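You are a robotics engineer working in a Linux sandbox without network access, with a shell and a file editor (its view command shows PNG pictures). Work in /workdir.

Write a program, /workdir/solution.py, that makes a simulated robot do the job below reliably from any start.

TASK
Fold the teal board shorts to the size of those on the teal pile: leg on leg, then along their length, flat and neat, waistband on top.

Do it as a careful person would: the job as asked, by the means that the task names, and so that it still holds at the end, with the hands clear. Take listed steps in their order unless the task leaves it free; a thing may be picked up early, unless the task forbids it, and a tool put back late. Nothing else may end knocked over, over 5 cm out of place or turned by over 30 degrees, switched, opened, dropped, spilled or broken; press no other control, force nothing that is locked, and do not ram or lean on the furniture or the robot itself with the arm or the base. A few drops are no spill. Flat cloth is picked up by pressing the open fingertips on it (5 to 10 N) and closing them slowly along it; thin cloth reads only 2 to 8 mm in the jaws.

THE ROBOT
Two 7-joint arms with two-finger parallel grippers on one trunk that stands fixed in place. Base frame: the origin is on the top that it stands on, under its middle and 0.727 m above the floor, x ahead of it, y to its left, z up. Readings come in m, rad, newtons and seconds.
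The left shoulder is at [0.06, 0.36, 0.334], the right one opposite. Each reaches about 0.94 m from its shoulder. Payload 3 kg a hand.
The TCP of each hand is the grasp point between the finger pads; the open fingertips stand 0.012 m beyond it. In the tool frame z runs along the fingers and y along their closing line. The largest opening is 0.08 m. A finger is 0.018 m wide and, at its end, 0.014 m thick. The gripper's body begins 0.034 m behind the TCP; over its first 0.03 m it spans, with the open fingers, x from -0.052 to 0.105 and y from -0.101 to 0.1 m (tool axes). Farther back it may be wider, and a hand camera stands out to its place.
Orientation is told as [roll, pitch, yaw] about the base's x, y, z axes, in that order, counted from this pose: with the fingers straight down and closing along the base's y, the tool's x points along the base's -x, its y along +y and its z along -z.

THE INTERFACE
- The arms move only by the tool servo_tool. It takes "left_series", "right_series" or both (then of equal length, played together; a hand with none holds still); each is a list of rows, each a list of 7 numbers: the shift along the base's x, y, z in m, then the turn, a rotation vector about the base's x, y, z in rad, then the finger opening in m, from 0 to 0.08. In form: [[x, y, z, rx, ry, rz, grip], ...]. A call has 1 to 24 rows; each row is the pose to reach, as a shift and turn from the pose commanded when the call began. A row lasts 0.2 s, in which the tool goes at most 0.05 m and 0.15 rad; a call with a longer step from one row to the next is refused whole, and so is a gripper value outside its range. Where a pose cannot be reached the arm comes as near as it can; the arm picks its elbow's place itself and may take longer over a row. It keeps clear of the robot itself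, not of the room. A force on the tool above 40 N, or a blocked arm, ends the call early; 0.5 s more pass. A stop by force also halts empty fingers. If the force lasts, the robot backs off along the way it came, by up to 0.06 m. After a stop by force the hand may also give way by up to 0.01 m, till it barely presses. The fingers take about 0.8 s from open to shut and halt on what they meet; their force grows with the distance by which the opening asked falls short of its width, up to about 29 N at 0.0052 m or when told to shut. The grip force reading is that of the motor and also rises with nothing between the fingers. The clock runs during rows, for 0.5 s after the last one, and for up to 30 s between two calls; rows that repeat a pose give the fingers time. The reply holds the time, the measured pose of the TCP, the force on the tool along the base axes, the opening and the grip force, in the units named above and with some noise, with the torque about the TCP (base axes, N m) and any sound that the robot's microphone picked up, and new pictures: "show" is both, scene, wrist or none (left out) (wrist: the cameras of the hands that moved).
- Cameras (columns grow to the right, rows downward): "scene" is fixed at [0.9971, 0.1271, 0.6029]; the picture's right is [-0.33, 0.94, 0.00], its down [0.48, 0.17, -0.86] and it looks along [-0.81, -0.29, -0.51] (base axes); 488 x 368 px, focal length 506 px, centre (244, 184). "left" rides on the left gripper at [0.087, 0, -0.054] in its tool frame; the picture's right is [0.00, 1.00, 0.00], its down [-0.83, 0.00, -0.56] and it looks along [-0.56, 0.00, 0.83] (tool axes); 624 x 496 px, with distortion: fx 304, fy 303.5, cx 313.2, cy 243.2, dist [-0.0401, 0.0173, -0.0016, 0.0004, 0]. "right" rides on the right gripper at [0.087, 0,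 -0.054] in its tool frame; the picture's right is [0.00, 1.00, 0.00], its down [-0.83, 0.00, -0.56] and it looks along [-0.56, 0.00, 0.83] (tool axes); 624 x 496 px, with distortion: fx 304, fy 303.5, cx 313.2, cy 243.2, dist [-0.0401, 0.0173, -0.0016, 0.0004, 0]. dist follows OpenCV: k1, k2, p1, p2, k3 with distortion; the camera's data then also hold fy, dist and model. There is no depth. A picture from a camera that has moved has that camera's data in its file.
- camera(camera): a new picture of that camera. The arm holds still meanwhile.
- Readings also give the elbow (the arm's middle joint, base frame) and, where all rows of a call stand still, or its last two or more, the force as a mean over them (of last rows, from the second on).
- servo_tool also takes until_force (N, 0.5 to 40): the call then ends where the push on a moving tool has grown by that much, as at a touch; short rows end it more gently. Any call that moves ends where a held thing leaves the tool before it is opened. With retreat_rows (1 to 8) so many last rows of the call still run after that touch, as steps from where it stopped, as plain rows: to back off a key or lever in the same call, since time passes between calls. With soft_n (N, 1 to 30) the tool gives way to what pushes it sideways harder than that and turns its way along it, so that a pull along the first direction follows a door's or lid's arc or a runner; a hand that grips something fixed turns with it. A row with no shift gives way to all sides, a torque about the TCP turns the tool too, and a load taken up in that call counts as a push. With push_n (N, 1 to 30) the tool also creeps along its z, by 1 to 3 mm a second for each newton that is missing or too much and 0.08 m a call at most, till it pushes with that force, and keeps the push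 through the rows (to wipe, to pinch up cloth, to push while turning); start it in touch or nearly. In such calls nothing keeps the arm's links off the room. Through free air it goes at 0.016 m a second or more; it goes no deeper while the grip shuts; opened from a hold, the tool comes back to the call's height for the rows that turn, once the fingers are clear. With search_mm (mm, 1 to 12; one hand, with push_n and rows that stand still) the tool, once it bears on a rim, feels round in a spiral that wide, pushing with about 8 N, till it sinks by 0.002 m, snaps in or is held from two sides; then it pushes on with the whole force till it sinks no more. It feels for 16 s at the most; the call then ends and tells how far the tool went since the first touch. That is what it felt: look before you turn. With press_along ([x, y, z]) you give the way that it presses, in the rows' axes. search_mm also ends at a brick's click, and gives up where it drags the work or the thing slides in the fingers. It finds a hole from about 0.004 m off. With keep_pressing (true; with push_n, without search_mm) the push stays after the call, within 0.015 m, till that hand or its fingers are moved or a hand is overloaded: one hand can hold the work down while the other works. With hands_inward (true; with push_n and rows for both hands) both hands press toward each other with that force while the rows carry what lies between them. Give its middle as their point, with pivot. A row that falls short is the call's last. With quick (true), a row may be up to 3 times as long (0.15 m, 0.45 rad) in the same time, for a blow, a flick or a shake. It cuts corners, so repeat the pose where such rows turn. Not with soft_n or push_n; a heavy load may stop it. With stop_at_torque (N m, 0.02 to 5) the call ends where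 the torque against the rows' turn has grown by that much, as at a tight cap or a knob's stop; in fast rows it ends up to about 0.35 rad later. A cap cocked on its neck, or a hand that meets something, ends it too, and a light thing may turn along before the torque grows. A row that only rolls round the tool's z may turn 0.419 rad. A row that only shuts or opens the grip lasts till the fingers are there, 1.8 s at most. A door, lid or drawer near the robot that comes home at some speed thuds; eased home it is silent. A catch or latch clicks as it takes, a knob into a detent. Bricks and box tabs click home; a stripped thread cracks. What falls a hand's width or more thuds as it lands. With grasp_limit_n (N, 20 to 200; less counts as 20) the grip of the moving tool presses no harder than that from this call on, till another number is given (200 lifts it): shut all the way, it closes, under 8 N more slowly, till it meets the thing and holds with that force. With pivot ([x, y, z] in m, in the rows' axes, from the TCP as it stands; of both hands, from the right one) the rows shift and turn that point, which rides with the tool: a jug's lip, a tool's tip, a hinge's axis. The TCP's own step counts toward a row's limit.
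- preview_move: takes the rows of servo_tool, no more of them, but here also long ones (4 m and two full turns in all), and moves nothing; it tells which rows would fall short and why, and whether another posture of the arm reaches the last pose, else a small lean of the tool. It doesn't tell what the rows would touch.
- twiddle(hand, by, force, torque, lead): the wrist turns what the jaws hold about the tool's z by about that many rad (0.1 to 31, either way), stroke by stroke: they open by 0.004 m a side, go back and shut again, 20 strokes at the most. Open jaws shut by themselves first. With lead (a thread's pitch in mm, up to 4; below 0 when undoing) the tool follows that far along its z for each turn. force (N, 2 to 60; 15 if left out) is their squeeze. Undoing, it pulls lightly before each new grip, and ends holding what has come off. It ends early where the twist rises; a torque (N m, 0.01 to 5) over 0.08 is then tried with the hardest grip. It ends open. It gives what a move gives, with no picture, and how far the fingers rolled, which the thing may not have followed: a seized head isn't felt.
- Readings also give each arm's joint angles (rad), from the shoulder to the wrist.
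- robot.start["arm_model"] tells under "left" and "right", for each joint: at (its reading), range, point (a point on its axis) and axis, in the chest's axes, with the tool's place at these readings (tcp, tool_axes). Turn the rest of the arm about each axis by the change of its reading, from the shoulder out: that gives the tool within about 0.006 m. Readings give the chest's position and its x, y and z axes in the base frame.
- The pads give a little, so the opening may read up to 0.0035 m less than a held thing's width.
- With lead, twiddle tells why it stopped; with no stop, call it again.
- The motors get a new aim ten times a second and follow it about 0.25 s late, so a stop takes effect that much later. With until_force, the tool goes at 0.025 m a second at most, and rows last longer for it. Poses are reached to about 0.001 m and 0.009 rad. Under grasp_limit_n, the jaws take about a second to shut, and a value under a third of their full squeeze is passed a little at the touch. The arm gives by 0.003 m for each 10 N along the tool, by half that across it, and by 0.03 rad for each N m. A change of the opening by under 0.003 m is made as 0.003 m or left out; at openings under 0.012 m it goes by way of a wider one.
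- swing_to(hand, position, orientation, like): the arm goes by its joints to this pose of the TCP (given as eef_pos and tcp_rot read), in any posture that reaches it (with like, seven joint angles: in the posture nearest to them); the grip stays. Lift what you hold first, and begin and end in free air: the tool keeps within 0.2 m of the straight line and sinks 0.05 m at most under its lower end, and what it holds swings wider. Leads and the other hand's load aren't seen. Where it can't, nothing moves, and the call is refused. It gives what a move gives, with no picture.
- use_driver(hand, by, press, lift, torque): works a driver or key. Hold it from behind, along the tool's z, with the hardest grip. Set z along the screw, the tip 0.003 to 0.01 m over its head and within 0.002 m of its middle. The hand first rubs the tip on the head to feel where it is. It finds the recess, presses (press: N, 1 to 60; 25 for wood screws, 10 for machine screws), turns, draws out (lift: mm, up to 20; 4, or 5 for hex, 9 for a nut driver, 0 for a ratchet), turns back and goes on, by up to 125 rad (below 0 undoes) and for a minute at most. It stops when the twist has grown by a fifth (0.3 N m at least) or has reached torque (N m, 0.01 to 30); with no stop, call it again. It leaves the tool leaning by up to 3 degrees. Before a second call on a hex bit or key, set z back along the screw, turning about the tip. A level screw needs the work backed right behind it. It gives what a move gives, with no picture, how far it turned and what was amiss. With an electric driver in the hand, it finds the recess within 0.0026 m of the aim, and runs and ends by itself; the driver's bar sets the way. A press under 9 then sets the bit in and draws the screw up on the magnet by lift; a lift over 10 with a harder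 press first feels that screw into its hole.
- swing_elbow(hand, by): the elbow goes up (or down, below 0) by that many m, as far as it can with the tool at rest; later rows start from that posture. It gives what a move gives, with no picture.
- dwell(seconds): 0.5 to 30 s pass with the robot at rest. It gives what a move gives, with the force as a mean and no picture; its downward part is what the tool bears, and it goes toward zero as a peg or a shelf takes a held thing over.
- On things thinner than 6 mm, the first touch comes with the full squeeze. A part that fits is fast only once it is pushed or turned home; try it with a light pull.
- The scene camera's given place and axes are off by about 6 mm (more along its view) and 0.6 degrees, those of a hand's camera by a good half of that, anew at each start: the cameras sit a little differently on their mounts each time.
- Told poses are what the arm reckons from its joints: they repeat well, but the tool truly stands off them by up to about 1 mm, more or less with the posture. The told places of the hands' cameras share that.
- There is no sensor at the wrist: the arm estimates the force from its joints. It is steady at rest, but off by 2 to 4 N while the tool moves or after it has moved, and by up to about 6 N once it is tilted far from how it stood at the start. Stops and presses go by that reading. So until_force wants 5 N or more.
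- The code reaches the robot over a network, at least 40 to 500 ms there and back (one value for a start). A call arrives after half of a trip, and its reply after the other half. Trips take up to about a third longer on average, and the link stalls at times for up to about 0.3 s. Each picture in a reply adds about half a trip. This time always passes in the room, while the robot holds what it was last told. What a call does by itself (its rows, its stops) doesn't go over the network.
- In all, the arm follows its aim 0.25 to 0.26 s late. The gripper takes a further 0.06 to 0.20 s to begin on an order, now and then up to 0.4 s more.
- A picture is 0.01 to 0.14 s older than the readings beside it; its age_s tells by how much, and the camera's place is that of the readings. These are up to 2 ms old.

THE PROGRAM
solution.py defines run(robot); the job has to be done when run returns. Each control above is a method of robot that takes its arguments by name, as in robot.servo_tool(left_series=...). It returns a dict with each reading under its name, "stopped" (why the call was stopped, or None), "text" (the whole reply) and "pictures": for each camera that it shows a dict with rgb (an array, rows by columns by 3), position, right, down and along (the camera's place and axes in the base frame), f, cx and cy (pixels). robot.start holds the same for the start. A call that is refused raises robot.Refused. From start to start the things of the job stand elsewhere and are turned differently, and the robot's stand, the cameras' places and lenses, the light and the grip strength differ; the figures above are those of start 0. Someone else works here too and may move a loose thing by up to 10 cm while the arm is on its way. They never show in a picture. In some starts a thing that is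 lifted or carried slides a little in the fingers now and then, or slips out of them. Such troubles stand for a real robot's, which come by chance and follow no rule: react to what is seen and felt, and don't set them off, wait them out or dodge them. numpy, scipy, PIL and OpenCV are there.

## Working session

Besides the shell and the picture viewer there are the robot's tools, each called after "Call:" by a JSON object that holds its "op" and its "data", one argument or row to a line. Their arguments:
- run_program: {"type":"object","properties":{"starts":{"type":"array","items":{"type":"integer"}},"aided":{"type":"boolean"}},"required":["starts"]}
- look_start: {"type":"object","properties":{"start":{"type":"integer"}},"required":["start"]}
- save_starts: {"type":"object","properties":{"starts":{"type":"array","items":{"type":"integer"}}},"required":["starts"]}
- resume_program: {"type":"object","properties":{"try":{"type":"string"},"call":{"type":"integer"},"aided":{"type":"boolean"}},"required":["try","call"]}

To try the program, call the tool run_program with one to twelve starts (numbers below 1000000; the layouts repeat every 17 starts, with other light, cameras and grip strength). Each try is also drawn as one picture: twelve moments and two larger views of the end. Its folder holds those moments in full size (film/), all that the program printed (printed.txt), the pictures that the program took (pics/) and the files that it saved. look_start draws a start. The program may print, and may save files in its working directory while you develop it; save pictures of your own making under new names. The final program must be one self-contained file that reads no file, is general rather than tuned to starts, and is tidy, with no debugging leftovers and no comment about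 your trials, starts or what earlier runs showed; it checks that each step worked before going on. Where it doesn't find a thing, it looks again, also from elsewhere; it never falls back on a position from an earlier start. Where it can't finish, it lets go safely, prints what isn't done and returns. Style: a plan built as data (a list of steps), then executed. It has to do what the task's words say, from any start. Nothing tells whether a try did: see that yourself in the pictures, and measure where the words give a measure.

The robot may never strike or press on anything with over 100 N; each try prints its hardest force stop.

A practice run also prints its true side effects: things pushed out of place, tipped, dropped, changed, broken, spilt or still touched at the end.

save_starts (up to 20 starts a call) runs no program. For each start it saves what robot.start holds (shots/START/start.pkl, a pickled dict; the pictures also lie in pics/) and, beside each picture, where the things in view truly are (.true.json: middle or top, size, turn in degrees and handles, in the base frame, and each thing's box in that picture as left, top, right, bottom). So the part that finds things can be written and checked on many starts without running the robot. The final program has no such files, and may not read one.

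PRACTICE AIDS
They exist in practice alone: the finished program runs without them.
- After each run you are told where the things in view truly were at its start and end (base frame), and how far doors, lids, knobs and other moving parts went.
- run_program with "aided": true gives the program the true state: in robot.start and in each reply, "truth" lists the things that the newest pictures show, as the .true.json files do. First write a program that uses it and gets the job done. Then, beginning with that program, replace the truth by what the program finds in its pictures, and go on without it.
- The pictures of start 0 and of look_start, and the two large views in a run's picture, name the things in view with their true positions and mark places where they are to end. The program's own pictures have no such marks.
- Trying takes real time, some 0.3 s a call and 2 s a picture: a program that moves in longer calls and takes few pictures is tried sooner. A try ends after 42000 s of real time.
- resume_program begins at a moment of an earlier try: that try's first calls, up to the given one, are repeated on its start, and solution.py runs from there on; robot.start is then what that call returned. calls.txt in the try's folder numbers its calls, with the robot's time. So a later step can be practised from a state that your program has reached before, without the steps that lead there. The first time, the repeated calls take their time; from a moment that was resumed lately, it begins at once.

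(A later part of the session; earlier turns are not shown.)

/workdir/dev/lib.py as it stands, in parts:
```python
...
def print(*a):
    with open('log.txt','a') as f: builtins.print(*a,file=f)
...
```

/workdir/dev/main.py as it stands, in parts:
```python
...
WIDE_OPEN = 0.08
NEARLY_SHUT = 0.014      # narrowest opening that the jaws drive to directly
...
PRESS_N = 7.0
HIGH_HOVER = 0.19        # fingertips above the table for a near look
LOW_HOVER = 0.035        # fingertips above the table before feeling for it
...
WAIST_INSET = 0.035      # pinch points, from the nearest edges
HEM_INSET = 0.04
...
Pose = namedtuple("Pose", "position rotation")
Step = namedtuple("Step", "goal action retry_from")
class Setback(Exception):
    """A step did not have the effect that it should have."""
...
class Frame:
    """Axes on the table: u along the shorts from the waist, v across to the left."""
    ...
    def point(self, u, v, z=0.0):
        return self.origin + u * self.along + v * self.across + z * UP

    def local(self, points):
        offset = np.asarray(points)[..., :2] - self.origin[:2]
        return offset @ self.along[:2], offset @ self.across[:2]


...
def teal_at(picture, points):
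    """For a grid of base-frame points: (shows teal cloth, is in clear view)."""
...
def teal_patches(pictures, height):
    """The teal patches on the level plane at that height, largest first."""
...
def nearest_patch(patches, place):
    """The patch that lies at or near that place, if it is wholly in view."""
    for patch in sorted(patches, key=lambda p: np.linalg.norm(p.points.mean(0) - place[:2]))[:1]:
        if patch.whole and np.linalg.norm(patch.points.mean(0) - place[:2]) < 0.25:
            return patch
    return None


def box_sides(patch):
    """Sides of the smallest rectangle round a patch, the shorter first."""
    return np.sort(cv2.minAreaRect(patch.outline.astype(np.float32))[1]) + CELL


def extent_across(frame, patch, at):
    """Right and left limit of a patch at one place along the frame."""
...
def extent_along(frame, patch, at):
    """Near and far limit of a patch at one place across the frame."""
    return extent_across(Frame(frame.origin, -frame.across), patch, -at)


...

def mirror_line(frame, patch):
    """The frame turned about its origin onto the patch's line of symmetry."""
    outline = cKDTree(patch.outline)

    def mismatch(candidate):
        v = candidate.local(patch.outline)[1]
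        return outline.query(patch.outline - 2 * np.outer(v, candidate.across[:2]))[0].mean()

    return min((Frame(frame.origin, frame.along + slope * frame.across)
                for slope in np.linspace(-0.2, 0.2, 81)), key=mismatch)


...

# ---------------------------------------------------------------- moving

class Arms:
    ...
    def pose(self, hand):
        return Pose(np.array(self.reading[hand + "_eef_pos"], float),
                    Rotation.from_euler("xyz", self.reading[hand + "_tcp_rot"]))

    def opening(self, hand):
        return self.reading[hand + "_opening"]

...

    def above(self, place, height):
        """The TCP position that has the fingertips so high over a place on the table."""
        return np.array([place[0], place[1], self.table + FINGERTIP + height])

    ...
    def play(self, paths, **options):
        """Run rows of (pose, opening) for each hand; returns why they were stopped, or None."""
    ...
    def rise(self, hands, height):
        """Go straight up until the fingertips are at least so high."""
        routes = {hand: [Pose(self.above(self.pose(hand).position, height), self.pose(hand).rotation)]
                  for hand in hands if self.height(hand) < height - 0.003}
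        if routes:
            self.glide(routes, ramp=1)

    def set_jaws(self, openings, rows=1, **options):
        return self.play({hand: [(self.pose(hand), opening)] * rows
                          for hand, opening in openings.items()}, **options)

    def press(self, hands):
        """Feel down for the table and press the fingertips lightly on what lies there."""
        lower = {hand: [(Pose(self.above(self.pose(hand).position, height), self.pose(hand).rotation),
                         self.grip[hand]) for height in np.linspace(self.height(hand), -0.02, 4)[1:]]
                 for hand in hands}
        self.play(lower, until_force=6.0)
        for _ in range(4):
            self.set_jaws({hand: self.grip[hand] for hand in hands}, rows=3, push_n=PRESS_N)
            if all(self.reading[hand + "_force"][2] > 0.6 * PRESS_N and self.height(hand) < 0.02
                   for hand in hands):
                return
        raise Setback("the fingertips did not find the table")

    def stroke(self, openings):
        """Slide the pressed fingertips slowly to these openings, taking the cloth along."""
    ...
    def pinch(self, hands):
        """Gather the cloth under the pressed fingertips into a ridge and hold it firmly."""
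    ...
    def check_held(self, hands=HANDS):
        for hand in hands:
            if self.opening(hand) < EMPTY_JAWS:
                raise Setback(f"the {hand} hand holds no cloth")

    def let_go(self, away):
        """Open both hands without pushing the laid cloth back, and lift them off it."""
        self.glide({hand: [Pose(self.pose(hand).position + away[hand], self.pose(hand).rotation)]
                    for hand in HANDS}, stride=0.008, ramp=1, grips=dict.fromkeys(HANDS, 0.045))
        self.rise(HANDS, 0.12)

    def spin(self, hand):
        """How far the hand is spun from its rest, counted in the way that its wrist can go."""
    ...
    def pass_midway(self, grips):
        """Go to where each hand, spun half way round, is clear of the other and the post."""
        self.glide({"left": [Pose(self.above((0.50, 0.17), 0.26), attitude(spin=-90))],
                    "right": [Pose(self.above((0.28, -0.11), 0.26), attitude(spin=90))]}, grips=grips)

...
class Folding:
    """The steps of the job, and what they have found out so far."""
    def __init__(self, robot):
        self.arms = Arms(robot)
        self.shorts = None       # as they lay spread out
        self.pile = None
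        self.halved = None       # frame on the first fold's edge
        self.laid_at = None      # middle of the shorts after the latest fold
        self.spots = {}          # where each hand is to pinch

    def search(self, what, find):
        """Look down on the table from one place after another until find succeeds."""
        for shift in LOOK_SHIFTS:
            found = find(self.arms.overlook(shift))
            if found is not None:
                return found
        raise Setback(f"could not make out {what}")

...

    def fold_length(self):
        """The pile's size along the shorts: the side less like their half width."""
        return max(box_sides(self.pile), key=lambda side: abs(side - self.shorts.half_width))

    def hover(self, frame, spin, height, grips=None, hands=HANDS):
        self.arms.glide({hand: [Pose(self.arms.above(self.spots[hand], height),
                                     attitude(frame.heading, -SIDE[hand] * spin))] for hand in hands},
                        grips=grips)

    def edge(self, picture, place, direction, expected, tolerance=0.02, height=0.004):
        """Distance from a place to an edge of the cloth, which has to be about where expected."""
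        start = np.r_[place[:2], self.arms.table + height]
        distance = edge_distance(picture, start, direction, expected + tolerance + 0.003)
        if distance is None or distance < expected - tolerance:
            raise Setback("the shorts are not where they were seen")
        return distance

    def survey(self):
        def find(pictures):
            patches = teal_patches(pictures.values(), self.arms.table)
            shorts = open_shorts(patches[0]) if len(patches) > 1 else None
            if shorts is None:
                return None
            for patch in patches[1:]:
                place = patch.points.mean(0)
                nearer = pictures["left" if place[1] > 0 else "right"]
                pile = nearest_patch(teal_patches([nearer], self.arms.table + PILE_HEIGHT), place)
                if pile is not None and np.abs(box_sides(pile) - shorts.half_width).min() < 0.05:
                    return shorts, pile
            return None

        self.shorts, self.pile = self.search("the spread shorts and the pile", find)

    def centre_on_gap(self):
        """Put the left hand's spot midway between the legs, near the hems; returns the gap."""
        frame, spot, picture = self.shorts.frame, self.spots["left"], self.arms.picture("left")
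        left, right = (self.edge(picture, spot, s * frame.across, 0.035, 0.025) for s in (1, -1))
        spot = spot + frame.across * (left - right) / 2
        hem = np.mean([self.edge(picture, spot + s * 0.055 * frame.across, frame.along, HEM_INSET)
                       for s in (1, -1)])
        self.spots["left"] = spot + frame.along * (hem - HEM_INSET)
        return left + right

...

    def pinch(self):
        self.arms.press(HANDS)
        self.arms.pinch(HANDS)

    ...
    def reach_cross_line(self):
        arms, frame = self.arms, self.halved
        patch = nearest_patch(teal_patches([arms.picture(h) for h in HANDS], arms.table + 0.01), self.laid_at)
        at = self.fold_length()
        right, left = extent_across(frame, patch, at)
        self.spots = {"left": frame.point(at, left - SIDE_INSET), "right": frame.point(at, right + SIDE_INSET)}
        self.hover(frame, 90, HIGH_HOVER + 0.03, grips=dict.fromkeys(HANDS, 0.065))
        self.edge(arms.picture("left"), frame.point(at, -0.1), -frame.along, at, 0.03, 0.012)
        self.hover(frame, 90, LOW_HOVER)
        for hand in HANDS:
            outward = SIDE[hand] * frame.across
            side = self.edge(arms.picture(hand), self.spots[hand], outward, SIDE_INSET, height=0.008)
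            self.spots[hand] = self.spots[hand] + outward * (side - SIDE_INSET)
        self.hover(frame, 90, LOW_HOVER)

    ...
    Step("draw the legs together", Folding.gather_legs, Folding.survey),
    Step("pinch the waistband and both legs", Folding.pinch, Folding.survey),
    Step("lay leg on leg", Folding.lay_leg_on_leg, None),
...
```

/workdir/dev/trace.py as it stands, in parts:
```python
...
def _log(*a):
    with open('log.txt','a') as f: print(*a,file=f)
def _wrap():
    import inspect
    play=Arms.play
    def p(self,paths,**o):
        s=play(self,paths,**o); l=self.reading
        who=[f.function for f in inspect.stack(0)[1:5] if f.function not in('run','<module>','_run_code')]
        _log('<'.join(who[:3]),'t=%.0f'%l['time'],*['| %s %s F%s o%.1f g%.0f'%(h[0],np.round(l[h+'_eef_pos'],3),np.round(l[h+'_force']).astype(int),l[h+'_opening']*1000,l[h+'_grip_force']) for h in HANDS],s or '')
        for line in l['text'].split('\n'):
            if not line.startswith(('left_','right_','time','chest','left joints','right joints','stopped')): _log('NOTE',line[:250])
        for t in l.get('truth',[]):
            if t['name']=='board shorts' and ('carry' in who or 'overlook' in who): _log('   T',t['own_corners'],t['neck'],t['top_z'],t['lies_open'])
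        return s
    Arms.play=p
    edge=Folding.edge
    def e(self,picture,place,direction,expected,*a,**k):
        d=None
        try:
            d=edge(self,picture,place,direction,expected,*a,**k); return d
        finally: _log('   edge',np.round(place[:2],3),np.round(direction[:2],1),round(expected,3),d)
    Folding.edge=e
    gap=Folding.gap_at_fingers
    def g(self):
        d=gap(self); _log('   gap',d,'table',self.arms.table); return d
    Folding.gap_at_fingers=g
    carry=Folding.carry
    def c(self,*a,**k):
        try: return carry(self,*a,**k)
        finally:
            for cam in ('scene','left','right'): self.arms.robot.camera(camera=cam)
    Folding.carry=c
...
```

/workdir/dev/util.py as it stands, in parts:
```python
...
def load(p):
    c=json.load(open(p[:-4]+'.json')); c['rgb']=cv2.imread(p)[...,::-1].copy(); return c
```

View /workdir/pics/a.png

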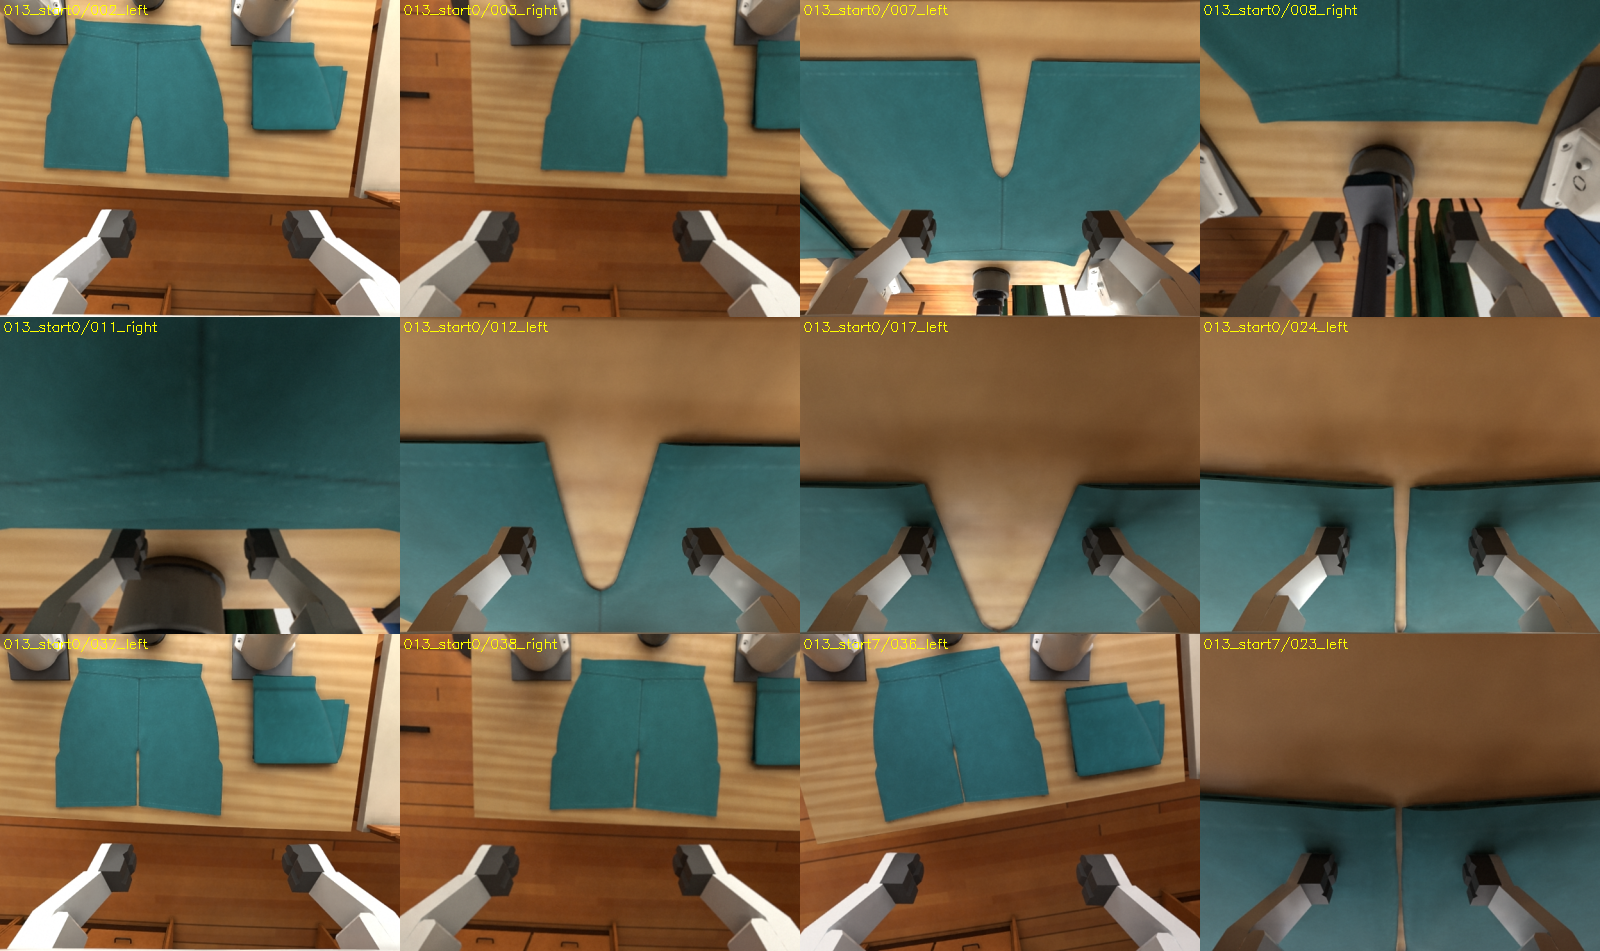

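```bash
cd /workdir && python3 - <<'E'
s=open('dev/main.py').read()
a=s.index('def mirror_line'); b=s.index('# ---------------------------------------------------------------- moving')
s=s[:a]+'''def mirror_line(patch):
    """A frame on the patch's line of symmetry, and how far its two sides differ on average."""
    middle, outline = patch.points.mean(0), cKDTree(patch.outline)
    frames = [Frame(middle, (np.cos(angle), np.sin(angle))) for angle in np.radians(np.arange(-90, 90, 0.5))]
    sample = patch.outline[::5]
    mismatch = [outline.query(sample - 2 * np.outer(frame.local(sample)[1], frame.across[:2]))[0].mean()
                for frame in frames]
    return frames[np.argmin(mismatch)], min(mismatch)


Shorts = namedtuple("Shorts", "frame length half_width area")


def open_shorts(patch):
    """Measure a patch as shorts spread out flat; None unless it is symmetric and flares to the hems."""
    frame, mismatch = mirror_line(patch)
    u, v = frame.local(patch.outline)
    near, far = (np.ptp(extent_across(frame, patch, at)) for at in (u.min() + 0.05, u.max() - 0.05))
    if not patch.whole or mismatch > 0.012 or max(near, far) < 1.15 * min(near, far):
        return None
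    frame = Frame(frame.origin, np.sign(far - near) * frame.along)
    half_width = np.ptp(v) / 2
    waist, hem = np.mean([extent_along(frame, patch, s * half_width / 3) for s in (-1, 1)], 0)
    return Shorts(Frame(frame.point(waist, 0), frame.along), hem - waist, half_width, patch.area)


'''+s[b:]
a=s.index('        lower = {hand: [(Pose'); b=s.index('        raise Setback("the fingertips did not')
s=s[:a]+'''        for hand in hands:
            if not self.pressing(hand):
                place, rotation = self.pose(hand)
                self.play({hand: [(Pose(self.above(place, height), rotation), self.grip[hand])
                                  for height in np.linspace(self.height(hand), -0.02, 4)[1:]]},
                          until_force=6.0)
        for _ in range(4):
            self.set_jaws({hand: self.grip[hand] for hand in hands}, rows=3, push_n=PRESS_N)
            if all(self.pressing(hand) for hand in hands):
                return
'''+s[b:]
s=s.replace('''    def above(self, place''','''    def pressing(self, hand):
        return self.reading[hand + "_force"][2] > 0.6 * PRESS_N and self.height(hand) < 0.02

    def above(self, place''')
a=s.index('    def centre_on_gap'); b=s.index('    def pinch(self):')
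s=s[:a]+'''    def leg_gap(self, picture, ahead=0.0):
        """Middle and width of the bare table between the legs, across from the left hand's spot."""
        frame, offsets = self.shorts.frame, np.arange(-0.055, 0.055, 0.001)
        middle = np.r_[self.spots["left"][:2], self.arms.table + 0.003] + ahead * frame.along
        teal, seen = (line[0] for line in teal_at(picture, (middle + offsets[:, None] * frame.across)[None]))
        bare = offsets[seen & ~teal]
        return (bare.mean() if len(bare) else 0.0), 0.001 * len(bare)

    def aim_between_legs(self):
        """Put the left hand's spot midway between the legs, near the hems; returns their gap."""
        frame, picture = self.shorts.frame, self.arms.picture("left")
        offset, gap = self.leg_gap(picture)
        if abs(offset) > 0.02:
            raise Setback("the legs are not where they were seen")
        spot = self.spots["left"] + offset * frame.across
        hem = np.mean([self.edge(picture, spot + s * 0.055 * frame.across, frame.along, HEM_INSET)
                       for s in (1, -1)])
        self.spots["left"] = spot + frame.along * (hem - HEM_INSET)
        return gap

    def reach_centre_line(self):
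        arms, frame = self.arms, self.shorts.frame
        self.spots = {"left": frame.point(self.shorts.length - HEM_INSET, 0),
                      "right": frame.point(WAIST_INSET, 0)}
        arms.pass_midway({"left": WIDE_OPEN, "right": 0.05})
        self.hover(frame, 180, HIGH_HOVER)
        gap = self.aim_between_legs()
        picture = arms.picture("right")
        left, right = (self.edge(picture, self.spots["right"], s * frame.across, 0.2, 0.06) for s in (1, -1))
        if abs(left - right) > 0.04:
            raise Setback("the waistband is not where it was seen")
        self.spots["right"] += frame.across * (left - right) / 2
        self.hover(frame, 180, LOW_HOVER)
        if abs(self.aim_between_legs() - gap) > 0.025:
            raise Setback("the legs are not where they were seen")

    def gather_legs(self):
        arms = self.arms
        self.hover(self.shorts.frame, 180, LOW_HOVER, hands=["left"])
        arms.press(["left"])
        arms.table += arms.height("left") - 0.002
        for _ in range(3):
            _, gap = self.leg_gap(arms.picture("left"), ahead=0.02)
            if gap < 0.016:
                return
            arms.stroke({"left": max(NEARLY_SHUT, arms.opening("left") - gap + 0.006)})
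            arms.rise(["left"], 0.018)
            arms.set_jaws({"left": 0.065})
            arms.press(["left"])
        raise Setback("the legs did not come together")

    def aim_at_waistband(self):
        frame = self.shorts.frame
        waist = self.edge(self.arms.picture("right"), self.spots["right"], -frame.along, WAIST_INSET)
        self.spots["right"] += frame.along * (WAIST_INSET - waist)
        self.hover(frame, 180, LOW_HOVER, hands=["right"])

'''+s[b:]
s=s.replace('''    Step("pinch the waistband and both''','''    Step("aim at the waistband", Folding.aim_at_waistband, Folding.survey),
    Step("pinch the waistband and both''')
s=s.replace('''        self.shorts, self.pile = self.search("the spread shorts and the pile", find)
''','''        self.shorts, self.pile = self.search("the spread shorts and the pile", find)
        if self.fold_length is None:
            self.fold_length = max(box_sides(self.pile), key=lambda side: abs(side - self.shorts.half_width))
''')
a=s.index('    def fold_length'); b=s.index('    def hover')
s=s[:a]+s[b:]
s=s.replace('self.fold_length()','self.fold_length').replace('''        self.pile = None
''','''        self.pile = None
        self.fold_length = None  # the pile's size along the shorts
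''')
open('dev/main.py','w').write(s)
t=open('dev/trace.py').read()
t=t.replace('''    gap=Folding.gap_at_fingers
    def g(self):
        d=gap(self); _log('   gap',d,'table',self.arms.table); return d
    Folding.gap_at_fingers=g''','''    gap=Folding.leg_gap
    def g(self,*a,**k):
        d=gap(self,*a,**k); _log('   gap',np.round(d,4),'table',round(self.arms.table,4)); return d
    Folding.leg_gap=g''').replace("s or '')","(s or '')[:70])")
open('dev/trace.py','w').write(t)
E
for p in 013_start0/pics/00{2,3} 013_start0/pics/03{7,8}; do :; done
cat > dev/t1.py <<'E'
import sys; sys.path.insert(0,'/workdir/dev')
from util import *
import main as M, time
for a in sys.argv[1:]:
    n=int(a[-3:])
    pics={'left':load(a+'_left.png'),'right':load(a[:-3]+'%03d_right.png'%(n+1))}
    t=time.time()
    P=M.teal_patches(pics.values(),0)
    s=M.open_shorts(P[0])
    p=M.nearest_patch(M.teal_patches([pics['left']],M.PILE_HEIGHT),P[1].points.mean(0))
    print(a,np.round(s.frame.origin,3),s.frame.heading,np.round(s[1:],3),round(M.mirror_line(P[0])[1],4),round(time.time()-t,2),M.box_sides(p))
E
python3 dev/t1.py runs/013_start{0,7,10,11}/pics/002 runs/013_start0/pics/037 runs/013_start7/pics/036; cat dev/main.py dev/trace.py > solution.py
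```

```text
runs/013_start0/pics/002 [ 0.091 -0.032  0.   ] -2.5 [0.475 0.314 0.248] 0.0012 0.19 [0.28081357 0.30707359]
runs/013_start7/pics/002 [ 0.083 -0.031  0.   ] 9.5 [0.474 0.314 0.246] 0.0014 0.18 [0.28286281 0.31227842]
runs/013_start10/pics/002 [0.071 0.008 0.   ] -0.5 [0.476 0.316 0.25 ] 0.0015 0.17 [0.27599999 0.30799999]
runs/013_start11/pics/002 [ 0.084 -0.054  0.   ] 7.499999999999999 [0.476 0.315 0.248] 0.0011 0.17 [0.28121513 0.30774623]
runs/013_start0/pics/037 [ 0.096 -0.033  0.   ] -2.5 [0.475 0.283 0.24 ] 0.0011 0.17 [0.27799993 0.30799993]
runs/013_start7/pics/036 [ 0.088 -0.03   0.   ] 9.5 [0.475 0.279 0.239] 0.0011 0.13 [0.28286287 0.31171283]
```

Call:
{"op": "run_program", "data": {
  "starts": [0,7,10,11,1,2],
  "aided": true
}}

```text
start 0: the program ran to its end; ended at 139 s after 72 calls; force stops 0; side effects: none; picture: runs/014_start0/film.png
truly, at the start (base frame, m): board shorts middle [0.334, -0.042, -0.004], its own corners (two of the hem, then the upper outer ends) [[0.559, -0.369, 0.0], [0.586, 0.265, 0.0], [0.102, 0.166, 0.0], [0.085, -0.226, 0.004]], the middle of its top edge [0.093, -0.032, -0.005], 100% lying open
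truly, at the end (base frame, m): board shorts middle [0.415, 0.052, 0.003], its own corners (two of the hem, then the upper outer ends) [[0.374, -0.118, -0.005], [0.349, -0.112, 0.001], [0.257, -0.013, -0.003], [0.282, -0.045, 0.005]], the middle of its top edge [0.25, 0.135, 0.029], 32% lying open
folded to 0.291 x 0.296 m; the pile measures 0.278 x 0.306 m

start 7: the program ran to its end; ended at 96 s after 67 calls; force stops 0; side effects: none; picture: runs/014_start7/film.png
truly, at the start (base frame, m): board shorts middle [0.318, 0.008, -0.002], its own corners (two of the hem, then the upper outer ends) [[0.608, -0.263, 0.002], [0.498, 0.362, 0.002], [0.046, 0.161, 0.002], [0.115, -0.225, 0.006]], the middle of its top edge [0.08, -0.034, -0.003], 100% lying open; folded board shorts middle [0.308, 0.545, 0.02], turned 100.0 degrees; folded board shorts middle [0.313, 0.559, 0.003], turned 97.0 degrees
truly, at the end (base frame, m): board shorts middle [0.426, 0.05, 0.005], its own corners (two of the hem, then the upper outer ends) [[0.399, -0.117, -0.003], [0.368, -0.098, 0.009], [0.272, -0.032, -0.003], [0.28, -0.043, 0.014]], the middle of its top edge [0.243, 0.145, 0.013], 32% lying open
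folded to 0.291 x 0.291 m; the pile measures 0.283 x 0.312 m

start 10: the program ran to its end; ended at 100 s after 67 calls; force stops 0; side effects: none; picture: runs/014_start10/film.png
truly, at the start (base frame, m): board shorts middle [0.31, 0.003, 0.002], its own corners (two of the hem, then the upper outer ends) [[0.543, -0.317, 0.006], [0.552, 0.317, 0.006], [0.071, 0.205, 0.006], [0.066, -0.188, 0.01]], the middle of its top edge [0.068, 0.006, 0.001], 100% lying open
truly, at the end (base frame, m): board shorts middle [0.4, 0.045, 0.008], its own corners (two of the hem, then the upper outer ends) [[0.391, -0.127, 0.001], [0.35, -0.112, 0.011], [0.25, -0.044, 0.001], [0.248, -0.038, 0.027]], the middle of its top edge [0.217, 0.144, 0.006], 33% lying open
folded to 0.297 x 0.298 m; the pile measures 0.280 x 0.305 m

start 11: the program ran to its end; ended at 77 s after 57 calls; force stops 0; side effects: surf shorts is still touched; picture: runs/014_start11/film.png
truly, at the start (base frame, m): board shorts middle [0.323, -0.025, -0.003], its own corners (two of the hem, then the upper outer ends) [[0.601, -0.308, 0.001], [0.517, 0.321, 0.001], [0.057, 0.14, 0.001], [0.11, -0.25, 0.005]], the middle of its top edge [0.083, -0.057, -0.004], 100% lying open
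truly, at the end (base frame, m): board shorts middle [0.209, 0.027, 0.072], its own corners (two of the hem, then the upper outer ends) [[0.231, -0.243, 0.127], [0.374, 0.068, -0.004], [0.127, 0.0, -0.005], [0.075, -0.017, 0.001]], the middle of its top edge [0.114, 0.169, 0.003], 23% lying open; folded board shorts middle [0.343, 0.481, 0.018], turned 101.0 degrees; folded board shorts middle [0.348, 0.494, 0.002], turned 98.0 degrees
could not lay the waist on the legs: a pose was out of reach
could not withdraw the hands: a pose was out of reach
not done: lay the waist on the legs; check the size against the pile

start 1: the program ran to its end; ended at 125 s after 69 calls; force stops 0; side effects: none; picture: runs/014_start1/film.png
truly, at the start (base frame, m): board shorts middle [0.327, -0.022, -0.004], its own corners (two of the hem, then the upper outer ends) [[0.604, -0.306, -0.001], [0.523, 0.323, -0.001], [0.062, 0.144, 0.0], [0.113, -0.246, 0.004]], the middle of its top edge [0.087, -0.053, -0.005], 100% lying open; folded board shorts middle [0.313, 0.478, 0.017], turned 99.0 degrees
truly, at the end (base frame, m): board shorts middle [0.425, 0.049, 0.002], its own corners (two of the hem, then the upper outer ends) [[0.409, -0.126, -0.006], [0.391, -0.127, 0.006], [0.262, -0.016, -0.003], [0.272, -0.027, 0.018]], the middle of its top edge [0.249, 0.153, 0.013], 32% lying open
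folded to 0.296 x 0.302 m; the pile measures 0.280 x 0.306 m

start 2: the program ran to its end; ended at 103 s after 68 calls; force stops 0; side effects: none; picture: runs/014_start2/film.png
truly, at the start (base frame, m): board shorts middle [0.347, -0.026, -0.002], its own corners (two of the hem, then the upper outer ends) [[0.596, -0.335, 0.002], [0.573, 0.299, 0.002], [0.099, 0.163, 0.003], [0.113, -0.229, 0.006]], the middle of its top edge [0.105, -0.035, -0.003], 100% lying open; folded board shorts middle [0.349, 0.482, 0.02], turned 89.0 degrees; folded board shorts middle [0.357, 0.491, 0.003], turned 86.0 degrees
truly, at the end (base frame, m): board shorts middle [0.441, 0.052, 0.005], its own corners (two of the hem, then the upper outer ends) [[0.415, -0.118, -0.003], [0.395, -0.115, 0.007], [0.277, -0.012, -0.001], [0.295, -0.032, 0.022]], the middle of its top edge [0.263, 0.15, 0.022], 32% lying open
folded to 0.294 x 0.296 m; the pile measures 0.282 x 0.309 m
```

```bash
cd /workdir; tail -n 48 runs/014_start11/log.txt | cut -c1-260; cat > dev/ends.sh <<'E'
#!/bin/bash
# usage: ends.sh RUN  -> montage of the two large end views
python3 - "$@" <<'P'
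import sys,glob,cv2,numpy as np
ds=[d for a in sys.argv[1:] for d in sorted(glob.glob('/workdir/runs/%s*'%a),key=lambda d:int(d.split('start')[1]))]
ims=[]
for d in ds:
    m=cv2.imread(d+'/film.png')[600:]
    m=np.hstack([m[:,55:585],m[:,708:1211]]); m=cv2.resize(m,None,fx=0.75,fy=0.75,interpolation=cv2.INTER_AREA)
    cv2.putText(m,d.split('/')[-1],(3,14),0,0.5,(0,255,255)); ims.append(m)
if len(ims)%2: ims.append(ims[0]*0)
cv2.imwrite('/workdir/pics/ends.png',np.vstack([np.hstack(ims[i:i+2]) for i in range(0,len(ims),2)]))
P
E
chmod +x dev/ends.sh; dev/ends.sh 014
```

```text
   edge [ 0.118 -0.049] [-0.1  1. ] 0.2 0.199
   edge [ 0.118 -0.049] [ 0.1 -1. ] 0.2 0.2
glide<hover<reach_centre_line t=12 | l [0.524 0.002 0.047] F[1 0 2] o79.9 g0 | r [ 0.118 -0.049  0.047] F[-1 -2  4] o50.0 g0 
   gap [0.    0.053] table 0.0
   edge [0.517 0.056] [1.  0.1] 0.04 0.043000000000000003
   edge [ 0.531 -0.053] [1.  0.1] 0.04 0.043000000000000003
glide<hover<gather_legs t=14 | l [0.527 0.002 0.047] F[1 0 0] o79.9 g0 | r [ 0.118 -0.049  0.047] F[-1 -2  4] o50.0 g0 
press<gather_legs t=16 | l [0.527 0.002 0.009] F[1 0 2] o79.9 g0 | r [ 0.118 -0.049  0.047] F[-1 -2  4] o50.0 g0 stopped in row 3 (left hand): the force on the tool changed by as much
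set_jaws<press<gather_legs t=17 | l [0.528 0.001 0.009] F[0 2 8] o79.9 g0 | r [ 0.118 -0.049  0.047] F[-1 -2  4] o50.0 g0 
   gap [-0.0005  0.058 ] table -0.0052
stroke<gather_legs t=20 | l [0.528 0.002 0.009] F[0 0 6] o27.0 g1 | r [ 0.118 -0.049  0.047] F[-1 -2  4] o50.0 g0 
glide<rise<gather_legs t=21 | l [0.527 0.002 0.022] F[0 0 1] o26.6 g0 | r [ 0.118 -0.049  0.047] F[-1 -2  4] o50.0 g0 
set_jaws<gather_legs t=22 | l [0.527 0.002 0.023] F[1 0 0] o64.8 g0 | r [ 0.118 -0.049  0.047] F[-1 -2  4] o50.0 g0 
press<gather_legs t=23 | l [0.528 0.002 0.01 ] F[0 1 3] o64.4 g0 | r [ 0.118 -0.049  0.047] F[-1 -2  4] o50.0 g0 stopped in row 2 (left hand): the force on the tool changed by as much
set_jaws<press<gather_legs t=24 | l [0.528 0.002 0.009] F[0 0 6] o64.4 g0 | r [ 0.118 -0.049  0.047] F[-1 -2  4] o50.0 g0 
   gap [-0.0005  0.01  ] table -0.0052
   edge [ 0.118 -0.05 ] [-1.  -0.1] 0.035 0.037
glide<hover<aim_at_waistband t=26 | l [0.528 0.002 0.009] F[0 0 6] o64.4 g0 | r [ 0.117 -0.049  0.042] F[ 1 -2  4] o50.0 g0 
press<pinch t=28 | l [0.528 0.002 0.01 ] F[1 1 4] o64.8 g0 | r [ 0.117 -0.047  0.012] F[ 1 -1  3] o50.0 g0 stopped in row 3 (right hand): the force on the tool changed by as muc
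set_jaws<press<pinch t=29 | l [0.528 0.002 0.009] F[-1  3  8] o64.8 g0 | r [ 0.117 -0.048  0.011] F[ 0 -1  8] o50.0 g0 
stroke<pinch<pinch t=32 | l [0.528 0.002 0.009] F[0 1 6] o12.9 g2 | r [ 0.118 -0.048  0.011] F[2 0 8] o14.1 g1 
set_jaws<pinch<pinch t=33 | l [0.529 0.002 0.01 ] F[0 2 9] o1.9 g22 | r [ 0.118 -0.049  0.011] F[0 0 7] o5.6 g22 
glide<carry<c t=38 | l [ 0.506 -0.25   0.298] F[-1  1  0] o1.5 g22 | r [ 0.117 -0.11   0.3  ] F[ 2 -1  2] o5.2 g23 
   T [[0.451, -0.245, -0.003], [0.554, -0.245, 0.027], [0.111, -0.059, 0.114], [0.052, -0.08, 0.129]] [0.089, -0.1, 0.303] 0.306 0.16
glide<carry<c t=43 | l [0.53  0.156 0.029] F[ 0 -1  1] o1.5 g22 | r [0.118 0.12  0.03 ] F[-1 -3  3] o5.2 g22 
   T [[0.451, -0.245, -0.004], [0.576, -0.099, 0.004], [0.1, -0.025, -0.005], [0.05, -0.041, 0.002]] [0.087, 0.118, 0.031] 0.035 0.58
glide<let_go<lay_leg_on_leg t=45 | l [0.529 0.17  0.029] F[1 0 0] o44.8 g0 | r [0.117 0.128 0.029] F[ 0 -1  0] o45.1 g0 
glide<rise<let_go t=47 | l [0.529 0.171 0.127] F[1 0 0] o44.8 g0 | r [0.117 0.128 0.127] F[-2 -1  1] o45.1 g0 
glide<pass_midway<overlook t=51 | l [0.5   0.17  0.267] F[ 1 -1  1] o79.5 g0 | r [ 0.28  -0.11   0.266] F[0 1 0] o79.9 g0 
   T [[0.451, -0.246, -0.004], [0.576, -0.099, 0.005], [0.1, -0.025, -0.005], [0.05, -0.042, 0.002]] [0.086, 0.136, 0.015] 0.031 0.59
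glide<overlook<search t=54 | l [0.491 0.169 0.56 ] F[1 0 0] o79.5 g0 | r [ 0.49  -0.169  0.56 ] F[-2 -2  2] o79.9 g0 
   T [[0.451, -0.246, -0.004], [0.576, -0.099, 0.005], [0.1, -0.025, -0.005], [0.05, -0.042, 0.002]] [0.086, 0.136, 0.015] 0.031 0.59
glide<hover<reach_cross_line t=58 | l [0.356 0.105 0.227] F[0 0 1] o64.8 g0 | r [ 0.353 -0.174  0.227] F[0 1 5] o65.1 g0 
   edge [0.356 0.037] [-1.  0.] 0.282 0.271
glide<hover<reach_cross_line t=60 | l [0.358 0.104 0.041] F[0 0 0] o64.8 g0 | r [ 0.354 -0.174  0.042] F[ 0 -1  2] o65.1 g0 
   edge [0.357 0.104] [0. 1.] 0.028 0.033
   edge [ 0.353 -0.174] [-0. -1.] 0.028 0.036000000000000004
glide<hover<reach_cross_line t=62 | l [0.356 0.109 0.042] F[1 0 1] o64.8 g0 | r [ 0.353 -0.182  0.042] F[-1  1  1] o65.1 g0 
press<pinch t=64 | l [0.357 0.108 0.012] F[0 0 4] o64.4 g0 | r [ 0.353 -0.182  0.042] F[-1  1  1] o65.1 g0 stopped in row 3 (left hand): the force on the tool changed by as much
press<pinch t=66 | l [0.356 0.109 0.013] F[1 0 1] o64.8 g0 | r [ 0.354 -0.182  0.01 ] F[-1 -1  5] o65.1 g0 stopped in row 3 (right hand): the force on the tool changed by as muc
set_jaws<press<pinch t=67 | l [0.356 0.108 0.012] F[1 0 5] o64.4 g0 | r [ 0.354 -0.182  0.01 ] F[ 1 -1  8] o65.1 g0 
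stroke<pinch<pinch t=71 | l [0.356 0.108 0.011] F[0 0 6] o14.1 g0 | r [ 0.354 -0.181  0.01 ] F[ 0 -1  8] o13.7 g2 
set_jaws<pinch<pinch t=72 | l [0.356 0.108 0.011] F[ 0 -1  7] o7.4 g22 | r [ 0.353 -0.181  0.01 ] F[ 0 -1  8] o4.1 g22 
glide<carry<c t=76 | l [0.212 0.11  0.212] F[ 1 -1 -1] o6.7 g22 | r [ 0.218 -0.179  0.209] F[ 0 -3  1] o4.1 g22 a pose was out of reach
NOTE right hand out of reach, approached as far as the arm can: row 12 (row 12: joint 2, 4 at its end (1 is at the shoulder); short by 0.01 m and 0.0 rad)
   T [[0.233, -0.244, 0.132], [0.374, 0.067, -0.004], [0.127, 0.0, -0.005], [0.076, -0.017, 0.001]] [0.109, 0.168, 0.002] 0.224 0.23
glide<withdraw t=77 | l [0.212 0.111 0.187] F[ 0 -1  0] o6.7 g22 | r [ 0.219 -0.178  0.204] F[-1  0  1] o4.1 g22 a pose was out of reach
NOTE right hand out of reach, approached as far as the arm can: row 2 (row 2: joint 2, 4 at its end (1 is at the shoulder); short by 0.02 m and 0.0 rad)
```

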